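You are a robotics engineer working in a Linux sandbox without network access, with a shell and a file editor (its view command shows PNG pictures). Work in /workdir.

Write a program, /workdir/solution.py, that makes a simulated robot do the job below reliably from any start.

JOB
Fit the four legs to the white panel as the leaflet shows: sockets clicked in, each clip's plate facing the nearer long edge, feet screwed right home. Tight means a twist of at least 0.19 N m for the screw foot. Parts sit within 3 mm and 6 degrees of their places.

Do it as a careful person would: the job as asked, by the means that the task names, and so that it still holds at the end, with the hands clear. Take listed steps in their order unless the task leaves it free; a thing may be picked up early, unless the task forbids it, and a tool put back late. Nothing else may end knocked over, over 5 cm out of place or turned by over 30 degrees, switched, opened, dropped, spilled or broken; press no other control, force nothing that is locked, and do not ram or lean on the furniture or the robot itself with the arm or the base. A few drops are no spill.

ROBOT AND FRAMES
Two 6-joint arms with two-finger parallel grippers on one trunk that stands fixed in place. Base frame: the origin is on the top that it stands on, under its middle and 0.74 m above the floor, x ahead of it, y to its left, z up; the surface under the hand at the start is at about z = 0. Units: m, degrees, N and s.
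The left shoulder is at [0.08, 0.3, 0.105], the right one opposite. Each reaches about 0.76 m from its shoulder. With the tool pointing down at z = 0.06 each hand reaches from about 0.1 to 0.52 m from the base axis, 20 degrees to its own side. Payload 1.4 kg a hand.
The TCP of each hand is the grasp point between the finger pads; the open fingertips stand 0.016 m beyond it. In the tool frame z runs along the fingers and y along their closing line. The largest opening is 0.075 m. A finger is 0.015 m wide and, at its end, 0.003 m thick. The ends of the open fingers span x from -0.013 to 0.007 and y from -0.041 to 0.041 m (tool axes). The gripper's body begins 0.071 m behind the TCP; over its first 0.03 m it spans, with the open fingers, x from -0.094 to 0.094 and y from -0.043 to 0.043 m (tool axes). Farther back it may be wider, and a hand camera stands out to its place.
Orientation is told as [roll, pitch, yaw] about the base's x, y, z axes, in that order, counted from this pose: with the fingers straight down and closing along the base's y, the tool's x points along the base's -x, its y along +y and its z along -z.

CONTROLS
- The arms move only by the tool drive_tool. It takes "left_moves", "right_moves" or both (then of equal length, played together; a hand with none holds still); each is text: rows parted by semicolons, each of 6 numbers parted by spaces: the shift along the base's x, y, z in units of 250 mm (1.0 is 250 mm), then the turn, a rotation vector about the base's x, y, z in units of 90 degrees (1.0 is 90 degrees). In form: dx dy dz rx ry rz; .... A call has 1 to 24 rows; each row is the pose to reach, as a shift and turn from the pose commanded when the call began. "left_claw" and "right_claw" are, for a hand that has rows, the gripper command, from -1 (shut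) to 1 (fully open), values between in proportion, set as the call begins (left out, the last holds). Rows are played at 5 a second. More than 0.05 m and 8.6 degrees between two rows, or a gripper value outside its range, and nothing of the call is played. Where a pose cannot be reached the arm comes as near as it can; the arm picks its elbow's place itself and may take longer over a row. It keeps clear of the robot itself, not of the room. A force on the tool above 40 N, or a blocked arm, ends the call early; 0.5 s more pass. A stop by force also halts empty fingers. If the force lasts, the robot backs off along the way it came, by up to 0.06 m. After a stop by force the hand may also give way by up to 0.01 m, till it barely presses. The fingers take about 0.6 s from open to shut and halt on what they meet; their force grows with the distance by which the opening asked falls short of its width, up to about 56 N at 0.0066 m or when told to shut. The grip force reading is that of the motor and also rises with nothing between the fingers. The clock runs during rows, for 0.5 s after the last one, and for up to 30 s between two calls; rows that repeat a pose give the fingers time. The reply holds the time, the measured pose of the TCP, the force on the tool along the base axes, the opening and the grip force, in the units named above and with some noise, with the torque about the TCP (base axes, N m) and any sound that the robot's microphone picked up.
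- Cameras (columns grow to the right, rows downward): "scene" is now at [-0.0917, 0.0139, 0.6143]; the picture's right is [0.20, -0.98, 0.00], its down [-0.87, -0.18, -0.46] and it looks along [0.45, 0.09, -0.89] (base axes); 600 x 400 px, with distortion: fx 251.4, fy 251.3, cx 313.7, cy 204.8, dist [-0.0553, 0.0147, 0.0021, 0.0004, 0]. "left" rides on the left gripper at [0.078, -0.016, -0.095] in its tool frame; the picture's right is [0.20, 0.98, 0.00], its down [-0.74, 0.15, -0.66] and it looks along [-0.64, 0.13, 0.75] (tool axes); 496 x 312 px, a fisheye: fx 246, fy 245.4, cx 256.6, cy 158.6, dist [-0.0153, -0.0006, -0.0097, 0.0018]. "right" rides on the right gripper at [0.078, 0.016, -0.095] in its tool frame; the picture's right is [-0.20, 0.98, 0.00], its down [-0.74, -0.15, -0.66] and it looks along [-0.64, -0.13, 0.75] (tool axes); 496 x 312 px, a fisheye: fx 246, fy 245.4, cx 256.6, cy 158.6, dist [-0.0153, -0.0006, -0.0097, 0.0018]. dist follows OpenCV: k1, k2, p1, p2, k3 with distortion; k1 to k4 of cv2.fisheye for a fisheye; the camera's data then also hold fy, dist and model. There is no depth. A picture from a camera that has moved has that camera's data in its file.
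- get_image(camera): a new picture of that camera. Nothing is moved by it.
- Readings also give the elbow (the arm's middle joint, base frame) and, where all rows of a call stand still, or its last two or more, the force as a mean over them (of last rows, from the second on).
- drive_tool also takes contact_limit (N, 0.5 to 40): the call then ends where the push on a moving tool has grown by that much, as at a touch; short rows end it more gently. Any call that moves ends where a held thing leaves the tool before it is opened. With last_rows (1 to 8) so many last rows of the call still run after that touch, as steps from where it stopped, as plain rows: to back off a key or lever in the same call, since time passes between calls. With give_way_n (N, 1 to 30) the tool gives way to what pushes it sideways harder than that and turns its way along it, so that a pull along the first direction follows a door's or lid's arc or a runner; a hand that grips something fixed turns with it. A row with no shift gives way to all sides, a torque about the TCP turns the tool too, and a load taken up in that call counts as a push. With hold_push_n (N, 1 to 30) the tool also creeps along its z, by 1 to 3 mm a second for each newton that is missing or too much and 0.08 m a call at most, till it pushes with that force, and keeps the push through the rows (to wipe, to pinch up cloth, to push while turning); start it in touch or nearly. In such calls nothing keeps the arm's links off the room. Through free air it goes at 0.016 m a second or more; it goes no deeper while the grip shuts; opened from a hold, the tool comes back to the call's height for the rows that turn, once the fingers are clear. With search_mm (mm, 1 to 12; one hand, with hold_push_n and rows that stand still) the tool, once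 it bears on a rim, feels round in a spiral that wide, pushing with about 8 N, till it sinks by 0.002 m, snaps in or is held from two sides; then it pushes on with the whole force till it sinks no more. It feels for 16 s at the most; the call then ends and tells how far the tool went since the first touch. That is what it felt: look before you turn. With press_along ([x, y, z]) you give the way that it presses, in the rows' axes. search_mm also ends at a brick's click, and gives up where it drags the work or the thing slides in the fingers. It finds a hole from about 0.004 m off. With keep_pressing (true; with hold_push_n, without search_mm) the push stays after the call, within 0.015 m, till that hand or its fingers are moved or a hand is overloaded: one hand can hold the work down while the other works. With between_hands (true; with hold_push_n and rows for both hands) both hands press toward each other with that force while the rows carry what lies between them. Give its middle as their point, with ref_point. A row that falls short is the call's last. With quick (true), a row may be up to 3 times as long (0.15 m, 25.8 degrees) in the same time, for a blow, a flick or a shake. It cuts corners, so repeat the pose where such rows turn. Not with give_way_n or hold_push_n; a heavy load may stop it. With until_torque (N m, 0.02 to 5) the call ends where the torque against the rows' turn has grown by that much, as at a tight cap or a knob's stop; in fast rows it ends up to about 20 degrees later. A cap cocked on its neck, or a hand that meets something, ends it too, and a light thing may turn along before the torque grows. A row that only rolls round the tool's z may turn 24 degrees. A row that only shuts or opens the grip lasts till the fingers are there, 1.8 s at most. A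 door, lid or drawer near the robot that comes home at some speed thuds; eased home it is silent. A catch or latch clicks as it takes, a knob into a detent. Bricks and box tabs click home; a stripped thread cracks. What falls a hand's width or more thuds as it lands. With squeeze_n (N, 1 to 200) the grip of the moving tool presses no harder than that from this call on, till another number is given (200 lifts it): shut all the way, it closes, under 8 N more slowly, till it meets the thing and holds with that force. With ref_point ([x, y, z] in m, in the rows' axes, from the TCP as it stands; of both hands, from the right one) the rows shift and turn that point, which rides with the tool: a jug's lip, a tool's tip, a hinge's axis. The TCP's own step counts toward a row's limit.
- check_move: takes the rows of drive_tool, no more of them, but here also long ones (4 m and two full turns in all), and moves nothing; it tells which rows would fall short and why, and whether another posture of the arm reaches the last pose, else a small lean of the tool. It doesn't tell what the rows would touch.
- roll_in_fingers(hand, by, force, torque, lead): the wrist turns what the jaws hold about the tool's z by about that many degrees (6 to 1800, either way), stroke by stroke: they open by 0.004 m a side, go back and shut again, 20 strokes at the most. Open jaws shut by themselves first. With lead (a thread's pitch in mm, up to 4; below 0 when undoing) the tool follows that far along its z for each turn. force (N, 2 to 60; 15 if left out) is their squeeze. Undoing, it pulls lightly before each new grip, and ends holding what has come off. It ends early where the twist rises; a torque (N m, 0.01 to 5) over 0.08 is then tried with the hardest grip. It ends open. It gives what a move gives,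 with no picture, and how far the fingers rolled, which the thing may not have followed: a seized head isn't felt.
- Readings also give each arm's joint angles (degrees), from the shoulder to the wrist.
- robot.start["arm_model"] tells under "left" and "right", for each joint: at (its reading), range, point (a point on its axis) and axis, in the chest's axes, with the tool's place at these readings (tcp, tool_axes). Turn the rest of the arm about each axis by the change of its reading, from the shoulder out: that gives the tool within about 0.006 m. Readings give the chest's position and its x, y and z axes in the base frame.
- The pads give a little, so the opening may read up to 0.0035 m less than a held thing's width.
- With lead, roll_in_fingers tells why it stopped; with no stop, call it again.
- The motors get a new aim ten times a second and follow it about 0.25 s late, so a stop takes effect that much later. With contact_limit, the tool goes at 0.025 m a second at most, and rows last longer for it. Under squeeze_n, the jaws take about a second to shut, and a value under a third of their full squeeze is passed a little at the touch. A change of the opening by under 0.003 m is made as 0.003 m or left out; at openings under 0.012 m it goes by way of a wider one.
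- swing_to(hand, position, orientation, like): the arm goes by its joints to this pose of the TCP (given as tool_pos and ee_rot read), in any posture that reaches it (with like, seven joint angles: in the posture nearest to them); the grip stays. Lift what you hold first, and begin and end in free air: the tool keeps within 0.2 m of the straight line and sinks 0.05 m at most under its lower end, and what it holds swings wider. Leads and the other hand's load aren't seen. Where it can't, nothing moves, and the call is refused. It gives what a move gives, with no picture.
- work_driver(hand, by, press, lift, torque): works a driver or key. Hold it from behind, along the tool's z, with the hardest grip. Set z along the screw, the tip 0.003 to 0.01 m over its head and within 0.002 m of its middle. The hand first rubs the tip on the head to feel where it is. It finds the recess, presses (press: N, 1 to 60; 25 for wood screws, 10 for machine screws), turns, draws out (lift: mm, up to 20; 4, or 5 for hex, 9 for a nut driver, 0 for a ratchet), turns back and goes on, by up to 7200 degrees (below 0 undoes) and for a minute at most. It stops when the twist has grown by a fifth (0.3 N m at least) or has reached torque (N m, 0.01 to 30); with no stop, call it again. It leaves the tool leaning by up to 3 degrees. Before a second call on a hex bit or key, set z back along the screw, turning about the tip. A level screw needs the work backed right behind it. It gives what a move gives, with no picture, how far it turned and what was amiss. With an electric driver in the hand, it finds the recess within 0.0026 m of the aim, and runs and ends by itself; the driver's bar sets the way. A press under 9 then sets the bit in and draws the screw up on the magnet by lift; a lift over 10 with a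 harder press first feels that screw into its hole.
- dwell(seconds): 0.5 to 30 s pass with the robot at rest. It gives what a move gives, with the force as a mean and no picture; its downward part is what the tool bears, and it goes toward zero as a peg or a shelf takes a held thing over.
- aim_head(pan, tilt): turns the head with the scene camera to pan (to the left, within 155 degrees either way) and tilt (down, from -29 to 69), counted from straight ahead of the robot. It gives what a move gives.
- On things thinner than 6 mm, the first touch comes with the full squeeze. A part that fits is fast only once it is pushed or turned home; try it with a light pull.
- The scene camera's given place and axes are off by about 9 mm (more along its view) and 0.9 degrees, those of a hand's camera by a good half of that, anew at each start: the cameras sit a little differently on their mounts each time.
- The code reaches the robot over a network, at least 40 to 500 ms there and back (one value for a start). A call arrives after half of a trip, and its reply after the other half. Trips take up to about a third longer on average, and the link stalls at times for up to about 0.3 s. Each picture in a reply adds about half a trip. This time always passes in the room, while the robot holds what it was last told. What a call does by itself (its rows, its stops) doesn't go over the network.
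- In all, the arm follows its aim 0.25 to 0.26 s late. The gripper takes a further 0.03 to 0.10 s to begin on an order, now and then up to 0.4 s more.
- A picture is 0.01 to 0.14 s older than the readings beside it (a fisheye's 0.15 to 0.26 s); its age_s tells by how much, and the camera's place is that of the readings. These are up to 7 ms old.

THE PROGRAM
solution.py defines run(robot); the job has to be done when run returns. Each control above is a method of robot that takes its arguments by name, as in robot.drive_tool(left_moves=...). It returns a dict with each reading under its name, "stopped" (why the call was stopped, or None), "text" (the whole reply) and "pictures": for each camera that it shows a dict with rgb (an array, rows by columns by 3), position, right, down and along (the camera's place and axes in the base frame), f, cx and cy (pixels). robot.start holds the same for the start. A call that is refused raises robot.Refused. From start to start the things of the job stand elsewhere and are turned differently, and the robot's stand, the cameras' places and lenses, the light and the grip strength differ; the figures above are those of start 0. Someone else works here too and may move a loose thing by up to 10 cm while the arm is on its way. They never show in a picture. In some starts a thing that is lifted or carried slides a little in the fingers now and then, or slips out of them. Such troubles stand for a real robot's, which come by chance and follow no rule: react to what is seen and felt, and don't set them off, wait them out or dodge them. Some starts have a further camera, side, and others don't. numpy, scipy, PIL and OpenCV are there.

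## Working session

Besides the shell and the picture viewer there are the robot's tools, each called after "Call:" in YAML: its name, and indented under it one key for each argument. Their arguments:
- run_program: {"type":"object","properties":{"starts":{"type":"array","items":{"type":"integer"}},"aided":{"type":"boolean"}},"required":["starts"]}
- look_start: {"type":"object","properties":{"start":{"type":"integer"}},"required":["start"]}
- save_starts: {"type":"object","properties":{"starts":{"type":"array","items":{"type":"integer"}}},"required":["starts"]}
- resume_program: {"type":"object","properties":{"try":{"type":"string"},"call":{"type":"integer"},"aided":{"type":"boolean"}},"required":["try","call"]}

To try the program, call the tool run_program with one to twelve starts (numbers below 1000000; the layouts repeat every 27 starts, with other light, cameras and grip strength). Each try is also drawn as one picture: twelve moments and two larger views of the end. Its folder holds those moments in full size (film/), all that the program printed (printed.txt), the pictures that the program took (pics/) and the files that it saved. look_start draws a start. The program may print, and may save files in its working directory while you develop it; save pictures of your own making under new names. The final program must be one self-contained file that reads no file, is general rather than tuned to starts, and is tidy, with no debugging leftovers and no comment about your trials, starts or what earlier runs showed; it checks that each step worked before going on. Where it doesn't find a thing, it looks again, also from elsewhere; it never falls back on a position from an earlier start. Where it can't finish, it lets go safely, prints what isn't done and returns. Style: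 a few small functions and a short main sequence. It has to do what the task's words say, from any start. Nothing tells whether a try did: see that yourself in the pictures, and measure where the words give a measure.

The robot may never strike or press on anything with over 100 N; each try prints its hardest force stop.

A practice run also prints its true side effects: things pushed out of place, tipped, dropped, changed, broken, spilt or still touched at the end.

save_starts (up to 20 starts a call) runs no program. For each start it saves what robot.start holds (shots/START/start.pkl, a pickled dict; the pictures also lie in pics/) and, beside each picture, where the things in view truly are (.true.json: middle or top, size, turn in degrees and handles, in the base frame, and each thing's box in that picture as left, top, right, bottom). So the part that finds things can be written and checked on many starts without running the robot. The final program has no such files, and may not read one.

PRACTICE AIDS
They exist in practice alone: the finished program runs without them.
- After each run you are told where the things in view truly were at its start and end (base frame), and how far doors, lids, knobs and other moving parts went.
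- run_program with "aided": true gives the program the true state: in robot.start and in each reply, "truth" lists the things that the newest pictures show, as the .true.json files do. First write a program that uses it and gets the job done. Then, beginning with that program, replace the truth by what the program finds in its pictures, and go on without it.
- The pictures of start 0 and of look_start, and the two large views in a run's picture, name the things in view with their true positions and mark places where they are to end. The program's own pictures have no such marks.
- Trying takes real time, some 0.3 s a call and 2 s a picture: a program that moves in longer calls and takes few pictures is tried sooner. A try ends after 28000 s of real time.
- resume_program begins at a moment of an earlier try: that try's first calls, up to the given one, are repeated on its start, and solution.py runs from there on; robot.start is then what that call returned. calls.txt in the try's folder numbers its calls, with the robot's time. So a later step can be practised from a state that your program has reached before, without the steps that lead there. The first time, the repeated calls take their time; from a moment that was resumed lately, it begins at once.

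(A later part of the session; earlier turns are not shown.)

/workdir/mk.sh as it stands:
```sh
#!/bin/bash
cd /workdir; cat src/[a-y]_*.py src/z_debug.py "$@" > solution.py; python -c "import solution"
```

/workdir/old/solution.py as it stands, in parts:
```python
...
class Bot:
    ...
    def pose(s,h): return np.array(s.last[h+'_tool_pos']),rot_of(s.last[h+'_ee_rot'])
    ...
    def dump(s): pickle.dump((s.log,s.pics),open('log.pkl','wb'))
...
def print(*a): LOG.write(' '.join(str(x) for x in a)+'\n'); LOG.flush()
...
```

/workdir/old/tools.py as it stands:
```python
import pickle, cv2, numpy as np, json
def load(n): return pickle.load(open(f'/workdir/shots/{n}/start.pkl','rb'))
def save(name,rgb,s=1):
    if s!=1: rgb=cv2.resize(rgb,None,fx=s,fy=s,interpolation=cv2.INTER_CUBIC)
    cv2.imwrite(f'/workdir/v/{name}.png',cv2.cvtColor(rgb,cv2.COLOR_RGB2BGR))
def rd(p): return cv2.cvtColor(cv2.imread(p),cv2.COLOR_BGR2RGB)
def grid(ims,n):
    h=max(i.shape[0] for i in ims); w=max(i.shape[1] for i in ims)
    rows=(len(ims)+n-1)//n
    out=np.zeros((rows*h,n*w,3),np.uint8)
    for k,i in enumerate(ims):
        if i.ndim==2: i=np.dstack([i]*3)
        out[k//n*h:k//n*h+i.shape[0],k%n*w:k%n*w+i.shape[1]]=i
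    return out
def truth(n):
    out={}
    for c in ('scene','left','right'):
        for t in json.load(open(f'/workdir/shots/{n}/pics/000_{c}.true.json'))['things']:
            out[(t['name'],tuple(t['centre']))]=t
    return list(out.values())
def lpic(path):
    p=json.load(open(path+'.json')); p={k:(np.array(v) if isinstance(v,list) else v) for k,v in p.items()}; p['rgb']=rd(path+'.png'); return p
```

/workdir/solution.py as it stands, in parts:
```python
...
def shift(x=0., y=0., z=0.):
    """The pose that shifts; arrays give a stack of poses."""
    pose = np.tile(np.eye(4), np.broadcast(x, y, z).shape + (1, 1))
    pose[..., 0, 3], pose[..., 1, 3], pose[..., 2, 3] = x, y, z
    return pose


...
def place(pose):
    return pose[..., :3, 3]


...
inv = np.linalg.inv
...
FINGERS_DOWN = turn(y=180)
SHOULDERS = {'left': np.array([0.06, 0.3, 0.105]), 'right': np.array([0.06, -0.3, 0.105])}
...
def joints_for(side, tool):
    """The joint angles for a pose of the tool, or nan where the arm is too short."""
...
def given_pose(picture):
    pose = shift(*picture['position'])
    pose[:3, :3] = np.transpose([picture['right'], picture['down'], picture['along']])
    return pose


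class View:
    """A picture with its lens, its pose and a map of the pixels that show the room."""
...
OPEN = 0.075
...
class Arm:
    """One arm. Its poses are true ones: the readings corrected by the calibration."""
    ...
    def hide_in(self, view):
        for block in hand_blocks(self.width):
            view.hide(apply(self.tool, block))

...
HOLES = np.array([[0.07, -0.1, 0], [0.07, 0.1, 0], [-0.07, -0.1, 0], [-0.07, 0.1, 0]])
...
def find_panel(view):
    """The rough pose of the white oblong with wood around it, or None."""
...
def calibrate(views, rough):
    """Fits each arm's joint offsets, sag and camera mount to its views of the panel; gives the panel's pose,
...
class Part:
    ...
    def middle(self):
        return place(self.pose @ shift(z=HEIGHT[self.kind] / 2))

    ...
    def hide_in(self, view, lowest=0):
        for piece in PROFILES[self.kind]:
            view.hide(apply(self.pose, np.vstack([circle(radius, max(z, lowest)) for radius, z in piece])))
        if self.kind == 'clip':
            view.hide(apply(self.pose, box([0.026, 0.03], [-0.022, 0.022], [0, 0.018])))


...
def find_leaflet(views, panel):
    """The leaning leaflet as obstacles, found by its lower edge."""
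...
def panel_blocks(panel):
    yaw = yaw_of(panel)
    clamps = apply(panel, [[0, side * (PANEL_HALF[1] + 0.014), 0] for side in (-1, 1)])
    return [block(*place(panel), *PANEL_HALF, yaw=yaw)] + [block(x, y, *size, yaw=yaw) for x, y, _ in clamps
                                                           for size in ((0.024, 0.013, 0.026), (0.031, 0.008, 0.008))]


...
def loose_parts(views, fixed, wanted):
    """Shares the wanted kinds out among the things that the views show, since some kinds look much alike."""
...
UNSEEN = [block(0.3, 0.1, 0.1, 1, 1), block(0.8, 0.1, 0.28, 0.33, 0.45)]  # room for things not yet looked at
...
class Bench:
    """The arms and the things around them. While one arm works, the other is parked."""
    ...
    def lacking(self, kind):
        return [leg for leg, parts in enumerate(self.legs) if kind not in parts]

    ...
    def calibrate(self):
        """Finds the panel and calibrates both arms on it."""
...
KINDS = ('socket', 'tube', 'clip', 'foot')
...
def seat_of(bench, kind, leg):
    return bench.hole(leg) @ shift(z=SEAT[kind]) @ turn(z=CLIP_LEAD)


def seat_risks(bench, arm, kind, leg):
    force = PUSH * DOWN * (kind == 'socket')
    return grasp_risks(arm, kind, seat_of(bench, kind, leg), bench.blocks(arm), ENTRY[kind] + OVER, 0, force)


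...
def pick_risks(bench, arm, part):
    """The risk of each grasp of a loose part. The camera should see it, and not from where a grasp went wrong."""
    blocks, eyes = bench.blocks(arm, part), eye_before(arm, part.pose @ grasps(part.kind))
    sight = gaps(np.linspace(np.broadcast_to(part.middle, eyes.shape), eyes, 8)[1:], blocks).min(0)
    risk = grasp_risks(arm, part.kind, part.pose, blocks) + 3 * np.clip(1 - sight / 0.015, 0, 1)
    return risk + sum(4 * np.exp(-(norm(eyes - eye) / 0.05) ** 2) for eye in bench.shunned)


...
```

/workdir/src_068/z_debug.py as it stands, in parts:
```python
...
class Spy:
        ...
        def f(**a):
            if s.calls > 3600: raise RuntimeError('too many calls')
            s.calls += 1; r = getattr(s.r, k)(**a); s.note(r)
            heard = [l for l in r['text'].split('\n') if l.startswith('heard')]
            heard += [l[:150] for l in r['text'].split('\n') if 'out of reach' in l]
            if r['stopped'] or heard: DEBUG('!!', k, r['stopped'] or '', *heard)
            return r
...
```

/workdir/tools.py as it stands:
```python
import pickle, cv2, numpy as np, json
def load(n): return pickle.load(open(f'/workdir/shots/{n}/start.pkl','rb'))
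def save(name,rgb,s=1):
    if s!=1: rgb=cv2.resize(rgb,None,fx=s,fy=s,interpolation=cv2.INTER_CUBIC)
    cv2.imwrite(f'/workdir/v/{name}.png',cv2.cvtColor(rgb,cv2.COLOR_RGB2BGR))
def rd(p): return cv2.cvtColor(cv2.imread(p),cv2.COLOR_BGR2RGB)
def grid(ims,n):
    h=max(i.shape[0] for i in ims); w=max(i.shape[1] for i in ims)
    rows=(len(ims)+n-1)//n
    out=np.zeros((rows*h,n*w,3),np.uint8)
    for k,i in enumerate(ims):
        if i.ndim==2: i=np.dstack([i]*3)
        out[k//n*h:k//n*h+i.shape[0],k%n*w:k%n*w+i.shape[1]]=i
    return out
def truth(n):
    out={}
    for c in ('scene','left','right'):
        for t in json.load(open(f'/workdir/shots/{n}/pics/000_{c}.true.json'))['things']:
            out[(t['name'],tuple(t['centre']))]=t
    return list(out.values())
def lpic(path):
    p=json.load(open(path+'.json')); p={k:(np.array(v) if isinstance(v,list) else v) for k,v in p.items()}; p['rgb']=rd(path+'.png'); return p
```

View /workdir/v/g.png

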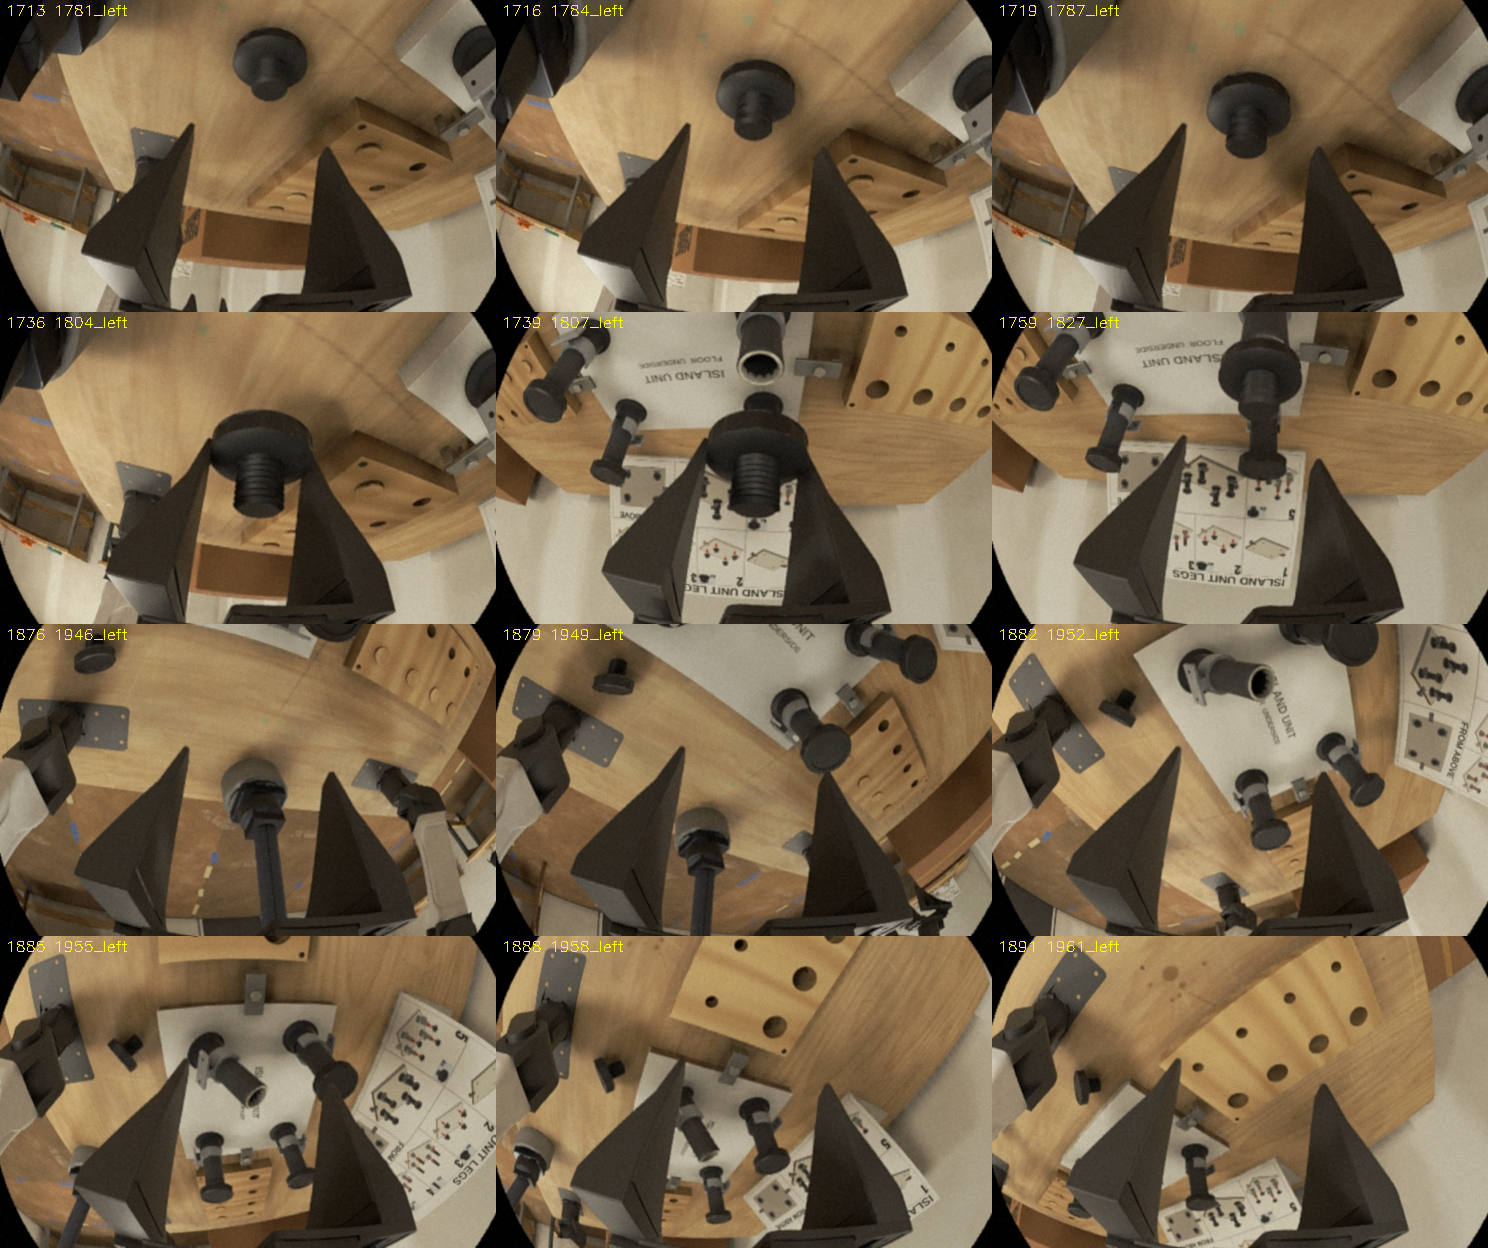

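```bash
cd /workdir; awk '$4=="get_image"{printf "%s ", $1} END{print ""}' runs/070_start454/calls.txt | tr ' ' '\n' | awk '$1>300 && $1<520' | tr '\n' ' '; cat t108.py; cat t65.py; cat mock.py | head -40
```

```text
301 305 315 318 321 324 327 330 333 336 339 342 345 348 351 354 357 360 366 369 372 375 378 381 384 387 390 393 396 407 410 413 416 419 422 425 428 431 434 437 440 443 446 449 452 458 461 464 467 470 473 476 479 482 485 496 499 502 505 508 511 514 517 import json, os, sys; sys.path.insert(0, '/workdir'); os.chdir('/tmp')
from solution import *
import solution, glob
from PIL import Image
solution.DEBUG = lambda *a, **k: print(*a)
st = pickle.load(open(sorted(glob.glob('/workdir/runs/067_start440/state_*.pkl'), key=lambda f: int(f.split('_')[-1][:-4]))[-1], 'rb'))
arm = Arm.__new__(Arm); arm.__dict__.update(st['arms'][0])
def view(n, width):
    f = '/workdir/runs/065_start440/pics/%d_left' % n
    pic = json.load(open(f + '.json')); pic['rgb'] = np.array(Image.open(f + '.png').convert('RGB'))
    arm.joints = joints_for('left', given_pose(pic) @ inv(arm.given_mount)); arm.play = np.zeros(6); arm.width = width
    v = View(pic, arm.tool @ arm.mount); arm.hide_in(v); v.tool = arm.tool
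    return v
legs = [{k: Part(k, p) for k, p in leg.items()} for leg in st['legs']]
part = Part('foot', shift(0.292, -0.022, 0)); surveyed = copy.copy(part); views = []
for n in 1494, 1497, 1500:
    views.append(view(n, 0.069))
    for leg in legs:
        for o in leg.values(): o.hide_in(views[-1])
    part.pose = find_again(views, surveyed, part.middle); print(MM(place(part.pose)))
nominal = None
for n in 1513, 1516:
    v = view(n, 0.05); v.mingled = ['foot']
    if nominal is None:
        held = Part('foot', squared(inv(shift(z=-LIFT) @ v.tool) @ part.pose)); nominal = held.pose
    for dz in -0.006, -0.003, 0, 0.003, 0.006:
        p, s = refine([v], 'foot', v.tool @ held.pose @ shift(z=dz), [0.002] * 3 + [2, 2, 0], (2, 2, 1.5)); print('   from', dz, MM(place(inv(nominal) @ inv(v.tool) @ p)), round(s, 2))
    pose = find_load(v, v.tool, held); held.pose = inv(v.tool) @ pose; print(n, MM(place(inv(nominal) @ held.pose)), MM(place(held.pose)))
Part('foot', pose).hide_in(v)
class B: panel = st['panel']; hole = Bench.hole
b = B(); b.legs = [{k: p for k, p in leg.items() if k != 'foot'} for leg in legs]
mouth_shift(b, v, 'foot', 3)
arm.joints = joints_for('left', shift(0.2637, 0.2511, 0.1528) @ np.r_[np.c_[Rotation.from_euler('xyz', [-1.3, -8.5, 0.1], degrees=True).as_matrix(), [0, 0, 0]], [[0, 0, 0, 1]]] @ FINGERS_DOWN)
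print('end at seat', MM(place(arm.tool @ held.pose)), MM(place(arm.tool @ nominal)), MM(place(seat_of(b, 'foot', 3))))
from t60 import *
import glob, sys, time
from multiprocessing import Pool
def one(f):
    D=pickle.load(open(f,'rb')); V=[sview(d) for d in D['views']]
    for v in V: v.mingled=()
    fixed=D['fixed'] if D['calls']>200 else panel_blocks(D['panel'])+find_leaflet(V,D['panel'])
    wanted=[k for k in KINDS for leg in D['legs'] if k not in leg]
    log=[]; S.DEBUG=lambda *a,**k: log.append(a)
    t0=time.time(); parts=loose_parts(V,fixed,wanted); dt=time.time()-t0
    scores=[a[2] for a in log if a[0]=='site']; out=[]
    T=[t for t in D['truth'] if t['name'] in KIND]
    pn=D['panel']; 
    C=np.array([centre_of(p.kind,p.pose) for p in parts]); N=np.array([min((t['centre'] for t in T),key=lambda x:norm(c-x)) for c in C])
    A=np.c_[C[:,:2]-[.3,.1],np.ones(len(C))]; W=np.linalg.solve(A.T@A+np.diag([.01,.01,0]),A.T@(N-C)) if len(C)>5 else np.zeros((3,3))
    for p,s,c in zip(parts,scores,C+A@W):
        t=min((t for t in T if KIND[t['name']]==p.kind),key=lambda t:norm(c-t['centre']))
        if norm(c-t['centre'])>0.009 or abs(tilt_of(p.pose)-t['tilt'])>12 or t['tilt']>45: out.append('%s %.2f at %s off %s tilt %d/%d'%(p.kind,s,c.round(3),MM(c-t['centre']).round(),tilt_of(p.pose),t['tilt']))
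    return '%s %ds n %d/%d min %.2f lead %.2f %s'%(f[5:-4],dt,len(parts),len(wanted),min(scores+[1]),min([1]+[a[2]-max([0]+[v for k,v in a[3].items() if k!=a[1]]) for a in log if a[0]=='site']),out)
if __name__=='__main__':
    fs=sorted(glob.glob(sys.argv[1]))
    for r in Pool(2).imap(one,fs): print(r,flush=True)
"""kinematic stand-in for the robot: catches crashes and tests planning"""
import numpy as np, tools, copy
from scipy.spatial.transform import Rotation as Rot
class Mock:
    class Refused(Exception): pass
    def __init__(s,S,n):
        s.S=S; s.start=tools.load(n); s.T={}; s.w={}; s.on={}; s.calls=0; s.rows=0
        for h in ('left','right'):
            T=S.shift(*s.start[h+'_tool_pos']); T[:3,:3]=Rot.from_euler('xyz',s.start[h+'_ee_rot'],degrees=True).as_matrix(); s.T[h]=T@S.FINGERS_DOWN; s.w[h]=0.075
            s.on[h]=S.inv(s.T[h])@S.given_pose(s.start['pictures'][h])
        s.start['truth']=tools.truth(n)
    def reply(s):
        r=dict(s.start,pictures={},stopped=None); s.calls+=1
        for h,T in s.T.items():
            r[h+'_tool_pos']=T[:3,3].copy(); r[h+'_ee_rot']=Rot.from_matrix((T@s.S.FINGERS_DOWN)[:3,:3]).as_euler('xyz',degrees=True); r[h+'_grip_width']=s.w[h]
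        return r
    def drive_tool(s,**a):
        for h in s.T:
            if h+'_moves' in a:
                rows=np.array([[float(x) for x in r.split()] for r in a[h+'_moves'].split(';')]); assert len(rows)<=24 and np.isfinite(rows).all(); s.rows+=len(rows)
                d=np.diff(np.vstack([np.zeros(6),rows]),axis=0); assert s.S.norm(d[:,:3]).max()*0.25<0.05
                Rs=Rot.from_rotvec(np.vstack([np.zeros(3),rows[:,3:]*90]),degrees=True); assert np.degrees((Rs[1:]*Rs[:-1].inv()).magnitude()).max()<8.6
                p=s.T[h][:3,3]+rows[-1,:3]*0.25; s.T[h]=s.S.turn(*rows[-1,3:]*90)@s.T[h]; s.T[h][:3,3]=p
                if h+'_claw' in a: s.w[h]=(a[h+'_claw']+1)*0.0375
        return s.reply()
    def __getattr__(s,k): return lambda **a:s.reply()
    def get_image(s,camera):
        p=dict(s.start['pictures'][camera])
        if camera!='scene': C=s.T[camera]@s.on[camera]; p.update(position=C[:3,3],right=C[:3,0],down=C[:3,1],along=C[:3,2])
        return dict(pictures={camera:p},truth=s.start['truth'],text='',stopped=None)
```

```bash
cd /workdir; ./mk.sh; cat > rb.py <<'E'
"""rebuilds calibration and views from a run's pics"""
import json, os, sys, glob; sys.path.insert(0, '/workdir')
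import solution as S
from solution import *
from PIL import Image
import tools
S.DEBUG = lambda *a, **k: None
S.DUMP = lambda *a, **k: None
def pic(f):
    p = json.load(open(f + '.json')); p['rgb'] = np.array(Image.open(f + '.png').convert('RGB')); return p
def pics_of(run):
    fs = sorted(glob.glob('/workdir/runs/%s/pics/*.png' % run), key=lambda f: int(f.split('/')[-1].split('_')[0]))
    fs = [f[:-4] for f in fs if not f.split('/')[-1].startswith('000_')]
    gi = [int(l.split()[0]) for l in open('/workdir/runs/%s/calls.txt' % run) if l.split()[3] == 'get_image']
    return dict(zip(gi, fs))
def view_of(arm, f, width=OPEN):
    p = pic(f); arm.joints = joints_for(arm.side, given_pose(p) @ inv(arm.given_mount)); arm.play = np.zeros(6); arm.width = width
    v = View(p, arm.tool @ arm.mount); arm.hide_in(v); v.tool = arm.tool; v.joints = arm.joints; v.side = arm.side
    return v
def rebuilt(run):
    cache = '/tmp/rb_%s.pkl' % run
    b = Bench.__new__(Bench); b.robot = None; b.arms = []
    for side in SHOULDERS:
        a = Arm.__new__(Arm); a.side = side; a.sign = np.sign(SHOULDERS[side][1]); a.offsets, a.sag, a.play = np.zeros((3, 6)); a.base = np.eye(4); a.held = None
        st = tools.load(0); r = shift(*st[side + '_tool_pos']); r[:3, :3] = Rotation.from_euler('xyz', st[side + '_ee_rot'], degrees=True).as_matrix()
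        a.mount = a.given_mount = inv(r @ FINGERS_DOWN) @ given_pose(st['pictures'][side]); b.arms.append(a)
    b.fixed, b.surveys, b.loose, b.legs, b.finished, b.vacated, b.shunned = UNSEEN, 0, [], [{} for _ in HOLES], [], {k: [] for k in KINDS}, []
    P = pics_of(run); b.pics = P; ks = sorted(P)
    if os.path.exists(cache):
        b.panel, ds = pickle.load(open(cache, 'rb'))
        for a, d in zip(b.arms, ds): a.__dict__.update(d)
        return b
    p = pic(P[ks[0]]); rough = find_panel(View(p, given_pose(p)))
    views = {b.arms[0]: [view_of(b.arms[0], P[k]) for k in ks[2:11]], b.arms[1]: [view_of(b.arms[1], P[k]) for k in ks[12:21]]}
    b.panel = calibrate(views, rough)
    pickle.dump((b.panel, [a.__dict__ for a in b.arms]), open(cache, 'wb'))
    return b
def views_between(b, lo, hi, width=OPEN):
    return [view_of(b.arms[f.endswith('right')], f, width) for k, f in sorted(b.pics.items()) if lo <= k <= hi and not f.endswith('scene')]
E
cat > t111.py <<'E'
from rb import *
os.chdir('/tmp')
b = rebuilt('070_start454'); print(place(b.panel), sorted(b.pics)[:60])
V = views_between(b, 315, 396)
b.fixed = panel_blocks(b.panel) + find_leaflet(V, b.panel)
for l in 1, 2, 3: b.legs[l]['socket'] = Part('socket', seat_of(b, 'socket', l))
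b.loose = loose_parts(V, b.fixed, [k for k in KINDS for _ in b.lacking(k)])
for p in b.loose: print(p.kind, p.middle.round(3), p.pose[:3, 2].round(2))
for p in b.loose:
    if p.kind == 'socket':
        r = pick_risks(b, b.arms[0], p); print(r.min(1).round(1))
for a in b.arms: print(seat_risks(b, a, 'socket', 0).min(1).round(1))
E
python t111.py
```

```text
[0.3265 0.2591 0.018 ] [6, 8, 12, 15, 18, 21, 24, 27, 30, 33, 36, 38, 44, 47, 50, 53, 56, 59, 62, 65, 68, 79, 82, 85, 88, 91, 94, 97, 100, 103, 106, 109, 112, 115, 118, 121, 127, 130, 133, 136, 139, 142, 145, 148, 151, 154, 157, 162, 165, 168, 178, 181, 206, 210, 213, 216, 227, 230, 254, 258]
foot [ 0.456 -0.089  0.021] [-0.    0.01  1.  ]
foot [0.482 0.053 0.017] [0. 0. 1.]
clip [0.268 0.011 0.033] [-0.03  0.    1.  ]
clip [ 0.272 -0.061  0.033] [-0.01  0.    1.  ]
clip [ 0.283 -0.132  0.04 ] [0.11 0.   0.99]
tube [0.149 0.511 0.047] [ 0.   -0.01  1.  ]
foot [0.104 0.044 0.022] [-0.03 -0.    1.  ]
clip [ 0.334 -0.202  0.034] [-0.01  0.01  1.  ]
tube [0.538 0.463 0.043] [-0.01 -0.01  1.  ]
tube [0.54  0.742 0.044] [-0.01 -0.01  1.  ]
socket [0.369 0.843 0.019] [0.48 0.07 0.87]
foot [0.304 0.088 0.023] [-0.1   0.08  0.99]
tube [0.364 0.453 0.042] [ 0.01 -0.03  1.  ]
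[inf inf inf inf inf inf inf inf inf inf inf inf inf inf inf inf inf inf inf inf inf 7.6 7.6]
[ inf 28.3 13.2  8.7  5.7  4.   3.3  2.9  2.4  1.9  1.6  1.5  1.6  1.9  2.2  2.7  3.3  3.9  4.7  inf  inf  inf  inf]
[ inf  inf  inf  inf  inf  inf  inf  inf  inf  inf  inf  inf  inf  inf  inf 13.3 13.5 13.9 14.4  inf  inf  inf  inf]
```

```bash
cd /workdir; cat x34.py; ls -la --time-style=full-iso runs/069_start405 | head -20; ls -ld --time-style=full-iso runs/068_start441/* | head -5; cat runs/069_start405/printed.txt | tail -5; diff <(cat src_062/*.py) <(cat src_lying/*.py)
```

```text
@guarded
def run(robot):
    import os
    here = int(os.getcwd().split('_start')[-1].split('_')[0]); rng = np.random.default_rng(here)
    bench = Bench(Spy(robot)); bench.calibrate(); bench.survey(); CHECK(bench)
    DUMP('before', SPY[0].truth)
    travel = bench.travel
    def dropping(arm, goal):
        path = np.vstack([arm.aim, plan_way(arm, goal, bench.blocks(arm) + [RACKS], arm.held.balls())])
        fine = np.vstack([np.linspace(a, b, 60) for a, b in zip(path, path[1:])])
        poses = tool_at(arm.side, fine)
        way = np.r_[0, np.cumsum(np.maximum(norm(np.diff(place(poses), axis=0)) / 0.04, norm(turn_between(poses[:-1], poses[1:])) / 7))]
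        at = lambda m: np.array([np.interp(m, way, c) for c in fine.T])
        u = rng.uniform(0.05, 0.8) * way[-1]
        arm.follow([at(m) for m in np.linspace(0, u, 8)])
        DEBUG('DROP', arm.held.kind, place(arm.tool @ arm.held.pose))
        arm.drive([at(u + 0.9 * k) for k in range(1, 5)], min(arm.width + 0.015, OPEN))
        arm.held = None
    for kind in list(KINDS) * 2 + ['foot', 'tube']:
        try:
            arm, part, put, leg, spot = next_move(bench, kind)
            pick(bench, arm, part, put)
            bench.travel = dropping
            leg = int(rng.integers(4))
            carry_over(bench, arm, [spot] if spot is not None else [seat_of(bench, kind, k) for k in range(4) if k != leg], LIFT if spot is not None else ENTRY[kind] + OVER)
        except (Failed, TypeError) as e:
            DEBUG('FAILED', e)
        bench.travel = travel
        try: free_hands(bench)
        except Failed as e: DEBUG('FAILED', e)
        bench.fixed = bench.fixed
    SPY[0].truth = []
    bench.survey(); CHECK(bench); bench.park()
    for pan in 40, 0, -40: head_view(bench.robot, pan, 55)
    DUMP('after', SPY[0].truth)
    print('done')
total 39672
drwxr-xr-x   4 agent agent     4096 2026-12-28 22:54:42.749556922 +0000 .
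drwxr-xr-x 207 agent agent    12288 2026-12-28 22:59:31.901569118 +0000 ..
-rw-r--r--   1 agent agent     2191 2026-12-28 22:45:16.897645214 +0000 before.pkl
-rw-r--r--   1 agent agent  8373372 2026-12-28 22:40:20.709624984 +0000 cal.pkl
-rw-r--r--   1 agent agent    12120 1970-01-01 00:00:00.000000000 +0000 calls.txt
drwxr-xr-x   2 agent agent     4096 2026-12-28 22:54:42.509556912 +0000 film
-rw-r--r--   1 agent agent  1623360 1970-01-01 00:00:00.000000000 +0000 film.png
-rw-r--r--   1 agent agent    12779 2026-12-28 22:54:23.573556113 +0000 log.txt
drwxr-xr-x   2 agent agent    12288 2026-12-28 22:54:23.543922176 +0000 pics
-rw-r--r--   1 agent agent      101 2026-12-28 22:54:23.573556113 +0000 printed.txt
-rw-r--r--   1 agent agent  1397887 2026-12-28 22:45:31.209533659 +0000 shot_161_pick.pkl
-rw-r--r--   1 agent agent   467596 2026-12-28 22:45:43.743922226 +0000 shot_173_load.pkl
-rw-r--r--   1 agent agent  1397885 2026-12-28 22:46:02.373534974 +0000 shot_190_pick.pkl
-rw-r--r--   1 agent agent   467594 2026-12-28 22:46:14.279142746 +0000 shot_203_load.pkl
-rw-r--r--   1 agent agent  1397885 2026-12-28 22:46:38.742085854 +0000 shot_220_pick.pkl
-rw-r--r--   1 agent agent   467594 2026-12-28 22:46:55.344689969 +0000 shot_237_load.pkl
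-rw-r--r--   1 agent agent  1397885 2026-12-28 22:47:19.913588102 +0000 shot_255_pick.pkl
-rw-r--r--   1 agent agent   467595 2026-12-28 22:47:30.461538689 +0000 shot_265_load.pkl
-rw-r--r--   1 agent agent  1397888 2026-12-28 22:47:53.393557769 +0000 shot_283_pick.pkl
-rw-r--r-- 1 agent agent  8373372 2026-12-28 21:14:52.601304268 +0000 runs/068_start441/cal.pkl
-rw-r--r-- 1 agent agent    41302 1970-01-01 00:00:00.000000000 +0000 runs/068_start441/calls.txt
drwxr-xr-x 2 agent agent     4096 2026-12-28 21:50:01.049393199 +0000 runs/068_start441/film
-rw-r--r-- 1 agent agent  1447981 1970-01-01 00:00:00.000000000 +0000 runs/068_start441/film.png
-rw-r--r-- 1 agent agent    34658 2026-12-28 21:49:24.321391649 +0000 runs/068_start441/log.txt
CRASH PicklingError("Can't pickle <class '<run_path>.Bench'>: import of module '<run_path>' failed")
638a639
> END_OVER_END = shift(z=HEIGHT['tube']) @ turn(x=180)
792c793
< LEANS = np.arange(-45, 66, 5)
---
> LEANS = np.r_[-305:-230:10, -125:-65:10, -65:70:5, 75:130:10, 235:310:10]  # the large ones are for a lying tube
829,831c830,833
<     """Poses of the tool in a part's frame, by lean and by spin about its axis."""
<     leans, spins = LEANS[:, None], SPINS[None]
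<     deeper = np.where(kind == 'tube', 0.01, 0.) + 0 * leans
---
>     """Poses of the tool in a part's frame, by lean and by spin about its axis. Leans past a half turn take the part
>     by its lower end."""
>     leans, deeper = LEANS[:, None], 0.01 * (kind == 'tube')
>     height = np.where(abs(leans) < 180, TIP_HEIGHT[kind] + deeper, deeper)
833c835
<     return turn(z=spins) @ shift(z=TIP_HEIGHT[kind] + deeper) @ turn(y=-leans) @ FINGERS_DOWN @ on_axis
---
>     return turn(z=SPINS) @ shift(z=height) @ turn(y=-leans) @ FINGERS_DOWN @ on_axis
865d866
<     tools = pose @ grasps(kind)
867,868c868,869
<     risk = np.full(tools.shape[:2], np.inf)
<     tools = tools[:, aside <= 20]
---
>     usable = (aside <= 20) & ((abs(LEANS[:, None] - 10) <= 55) | (kind == 'tube'))
>     tools, risk = (pose @ grasps(kind))[usable], np.full(usable.shape, np.inf)
870c871
<     risk[:, aside <= 20] = risks(arm, way, blocks, opening(kind), force)
---
>     risk[usable] = risks(arm, way, blocks, opening(kind), force)
873c874
<     return risk + (aside / 25) ** 2 + ((LEANS[:, None] - 15) / 35) ** 2 + (dip.clip(0) / 0.006) ** 2
---
>     return risk + (aside / 25) ** 2 + ((LEANS[:, None].clip(-70, 100) - 15) / 35) ** 2 + (dip.clip(0) / 0.006) ** 2
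959a961,982
> def mottled(views, pose):
>     """How much less plain than a closed one the lower end of a lying tube looks."""
>     disc, total = np.vstack([circle(radius, count=12) for radius in (0.004, 0.008, 0.012)]), 0
>     for view in views:
>         eye = place(inv(pose) @ view.pose)
>         facing = -eye[2] / norm(eye)
>         if facing > 0.3 and norm(eye) < 0.6 and view.shows(view.project(apply(pose, disc))).all():
>             seen = refine([view], 'tube', pose, [0.003] * 3 + [2, 2, 0], (3, 2))[0]
>             blue = sample(view.rgb[..., BLUE], view.project(apply(seen, disc)))
>             total += facing * (blue.std() / (blue.mean() + 5) - 0.45 * facing)
>     return total
> 
> 
> def right_way_round(views, part):
>     """The part; if it is a lying tube, with its open end taken as its top."""
>     if part.kind == 'tube' and part.pose[2, 2] < 0.5:
>         pose = find_part(best_views(views, part.middle), 'tube', part.middle)[0]
>         DEBUG('ends', mottled(views, pose), mottled(views, pose @ END_OVER_END), pose[:3, 2].round(2))
>         part.pose = min(pose, pose @ END_OVER_END, key=lambda pose: mottled(views, pose))
>     return part
> 
> 
970c993,994
<     return [fits[row][column][0] for row, column in zip(*linear_sum_assignment(-scores)) if scores[row, column]]
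---
>     return [right_way_round(views, fits[row][column][0])
>             for row, column in zip(*linear_sum_assignment(-scores)) if scores[row, column]]
1078c1102,1104
<     return grasp_risks(arm, kind, seat_of(bench, kind, leg), bench.blocks(arm), ENTRY[kind] + OVER, 0, PUSH * DOWN * (kind == 'socket'))
---
>     risk = grasp_risks(arm, kind, seat_of(bench, kind, leg), bench.blocks(arm), ENTRY[kind] + OVER, 0, PUSH * DOWN * (kind == 'socket'))
>     blind = (abs(LEANS) > 50) & (kind == 'tube')  # the camera would not see the socket
>     return np.where(blind[:, None], np.inf, risk)
1107a1134,1141
> def lying_spots(bench):
>     """Poses at which a tube can be laid down, so that it can then be stood up."""
>     blocks = bench.blocks(bench.arms[0]) + STANDS
>     poses = [spot @ shift(z=0.016) @ turn(z=yaw) @ turn(y=90) @ shift(z=-0.048)
>              for spot in free_spots(bench, 'tube') for yaw in range(0, 360, 30)]
>     return [pose for pose in poses if room_at(apply(pose, [[0, 0, 0], [0, 0, 0.095]]), blocks).min() > 0.03]
> 
> 
1111,1116c1145,1149
<     parts = [part for part in bench.loose if part.kind == kind]
<     picks = {(arm, part): pick_risks(bench, arm, part) for arm in bench.arms for part in parts}
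<     seats = [(arm, leg, seat_risks(bench, arm, kind, leg)) for arm in bench.arms for leg in bench.lacking(kind)]
<     moves = [(paired(kind, picks[arm, part], put).min(), arm, part, put, leg, None) for arm, leg, put in seats for part in parts]
<     if all(move[0] > 5 for move in moves):
<         for spot in free_spots(bench, kind):
---
>     picks = [(arm, part, pick_risks(bench, arm, part)) for arm in bench.arms for part in bench.loose if part.kind == kind]
>     puts = [(arm, seat_risks(bench, arm, kind, leg), leg, None) for arm in bench.arms for leg in bench.lacking(kind)]
>     for spots, enough in ([], 5), (free_spots(bench, kind), 25), (lying_spots(bench) * (kind == 'tube'), 0):
>         later = list(puts)
>         for spot in spots:
1118,1122c1151,1158
<             onward = 3 + min(paired(kind, there[arm], put).min() for arm, _, put in seats)
<             moves += [(paired(kind, pick, there[arm]).min() + onward, arm, part, there[arm], None, spot)
<                       for (arm, part), pick in picks.items()]
<     risk, *move = min(moves, key=lambda move: move[0], default=[np.inf])
<     if risk < np.inf: DEBUG('move', kind, 'leg', move[3], 'risk', risk, move[0].side, move[1].middle, 'direct' if move[4] is None else place(move[4]))  # DEBUG
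---
>             onward = 3 + min(paired(kind, there[arm], put).min() for arm, put, *_ in later)
>             puts += [(arm, there[arm] + onward, None, spot) for arm in bench.arms]
>         moves = [(paired(kind, pick, put).min(), arm, part, put, *where)
>                  for arm, part, pick in picks for putting, put, *where in puts if putting is arm]
>         risk, *move = min(moves, key=lambda move: move[0], default=[np.inf])
>         if risk < enough:
>             break
>     if risk < np.inf: DEBUG('move', kind, 'leg', move[3], 'risk', risk, move[0].side, move[1].middle, 'direct' if move[4] is None else (place(move[4]), move[4][:3, 2].round(1)))  # DEBUG
1175c1211
<     return pose
---
>     return pose @ END_OVER_END if kind == 'tube' and pose[:3, 2] @ part.pose[:3, 2] < 0 else pose
1443c1479
<     for _ in range(3):
---
>     for _ in range(4):
```

```bash
cd /workdir; sed -i 's/        bench.travel = travel$/        bench.__dict__.pop("travel", None)/' x34.py; sed -i "s/for kind in list(KINDS) \* 2 + \['foot', 'tube'\]:/for kind in ['socket', 'foot', 'clip'] * 3 + ['tube', 'tube']:/" x34.py; grep -n 'pop("travel\|for kind in' x34.py; ./mk.sh xs.py x34.py
```

```text
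20:    for kind in ['socket', 'foot', 'clip'] * 3 + ['tube', 'tube']:
29:        bench.__dict__.pop("travel", None)
```

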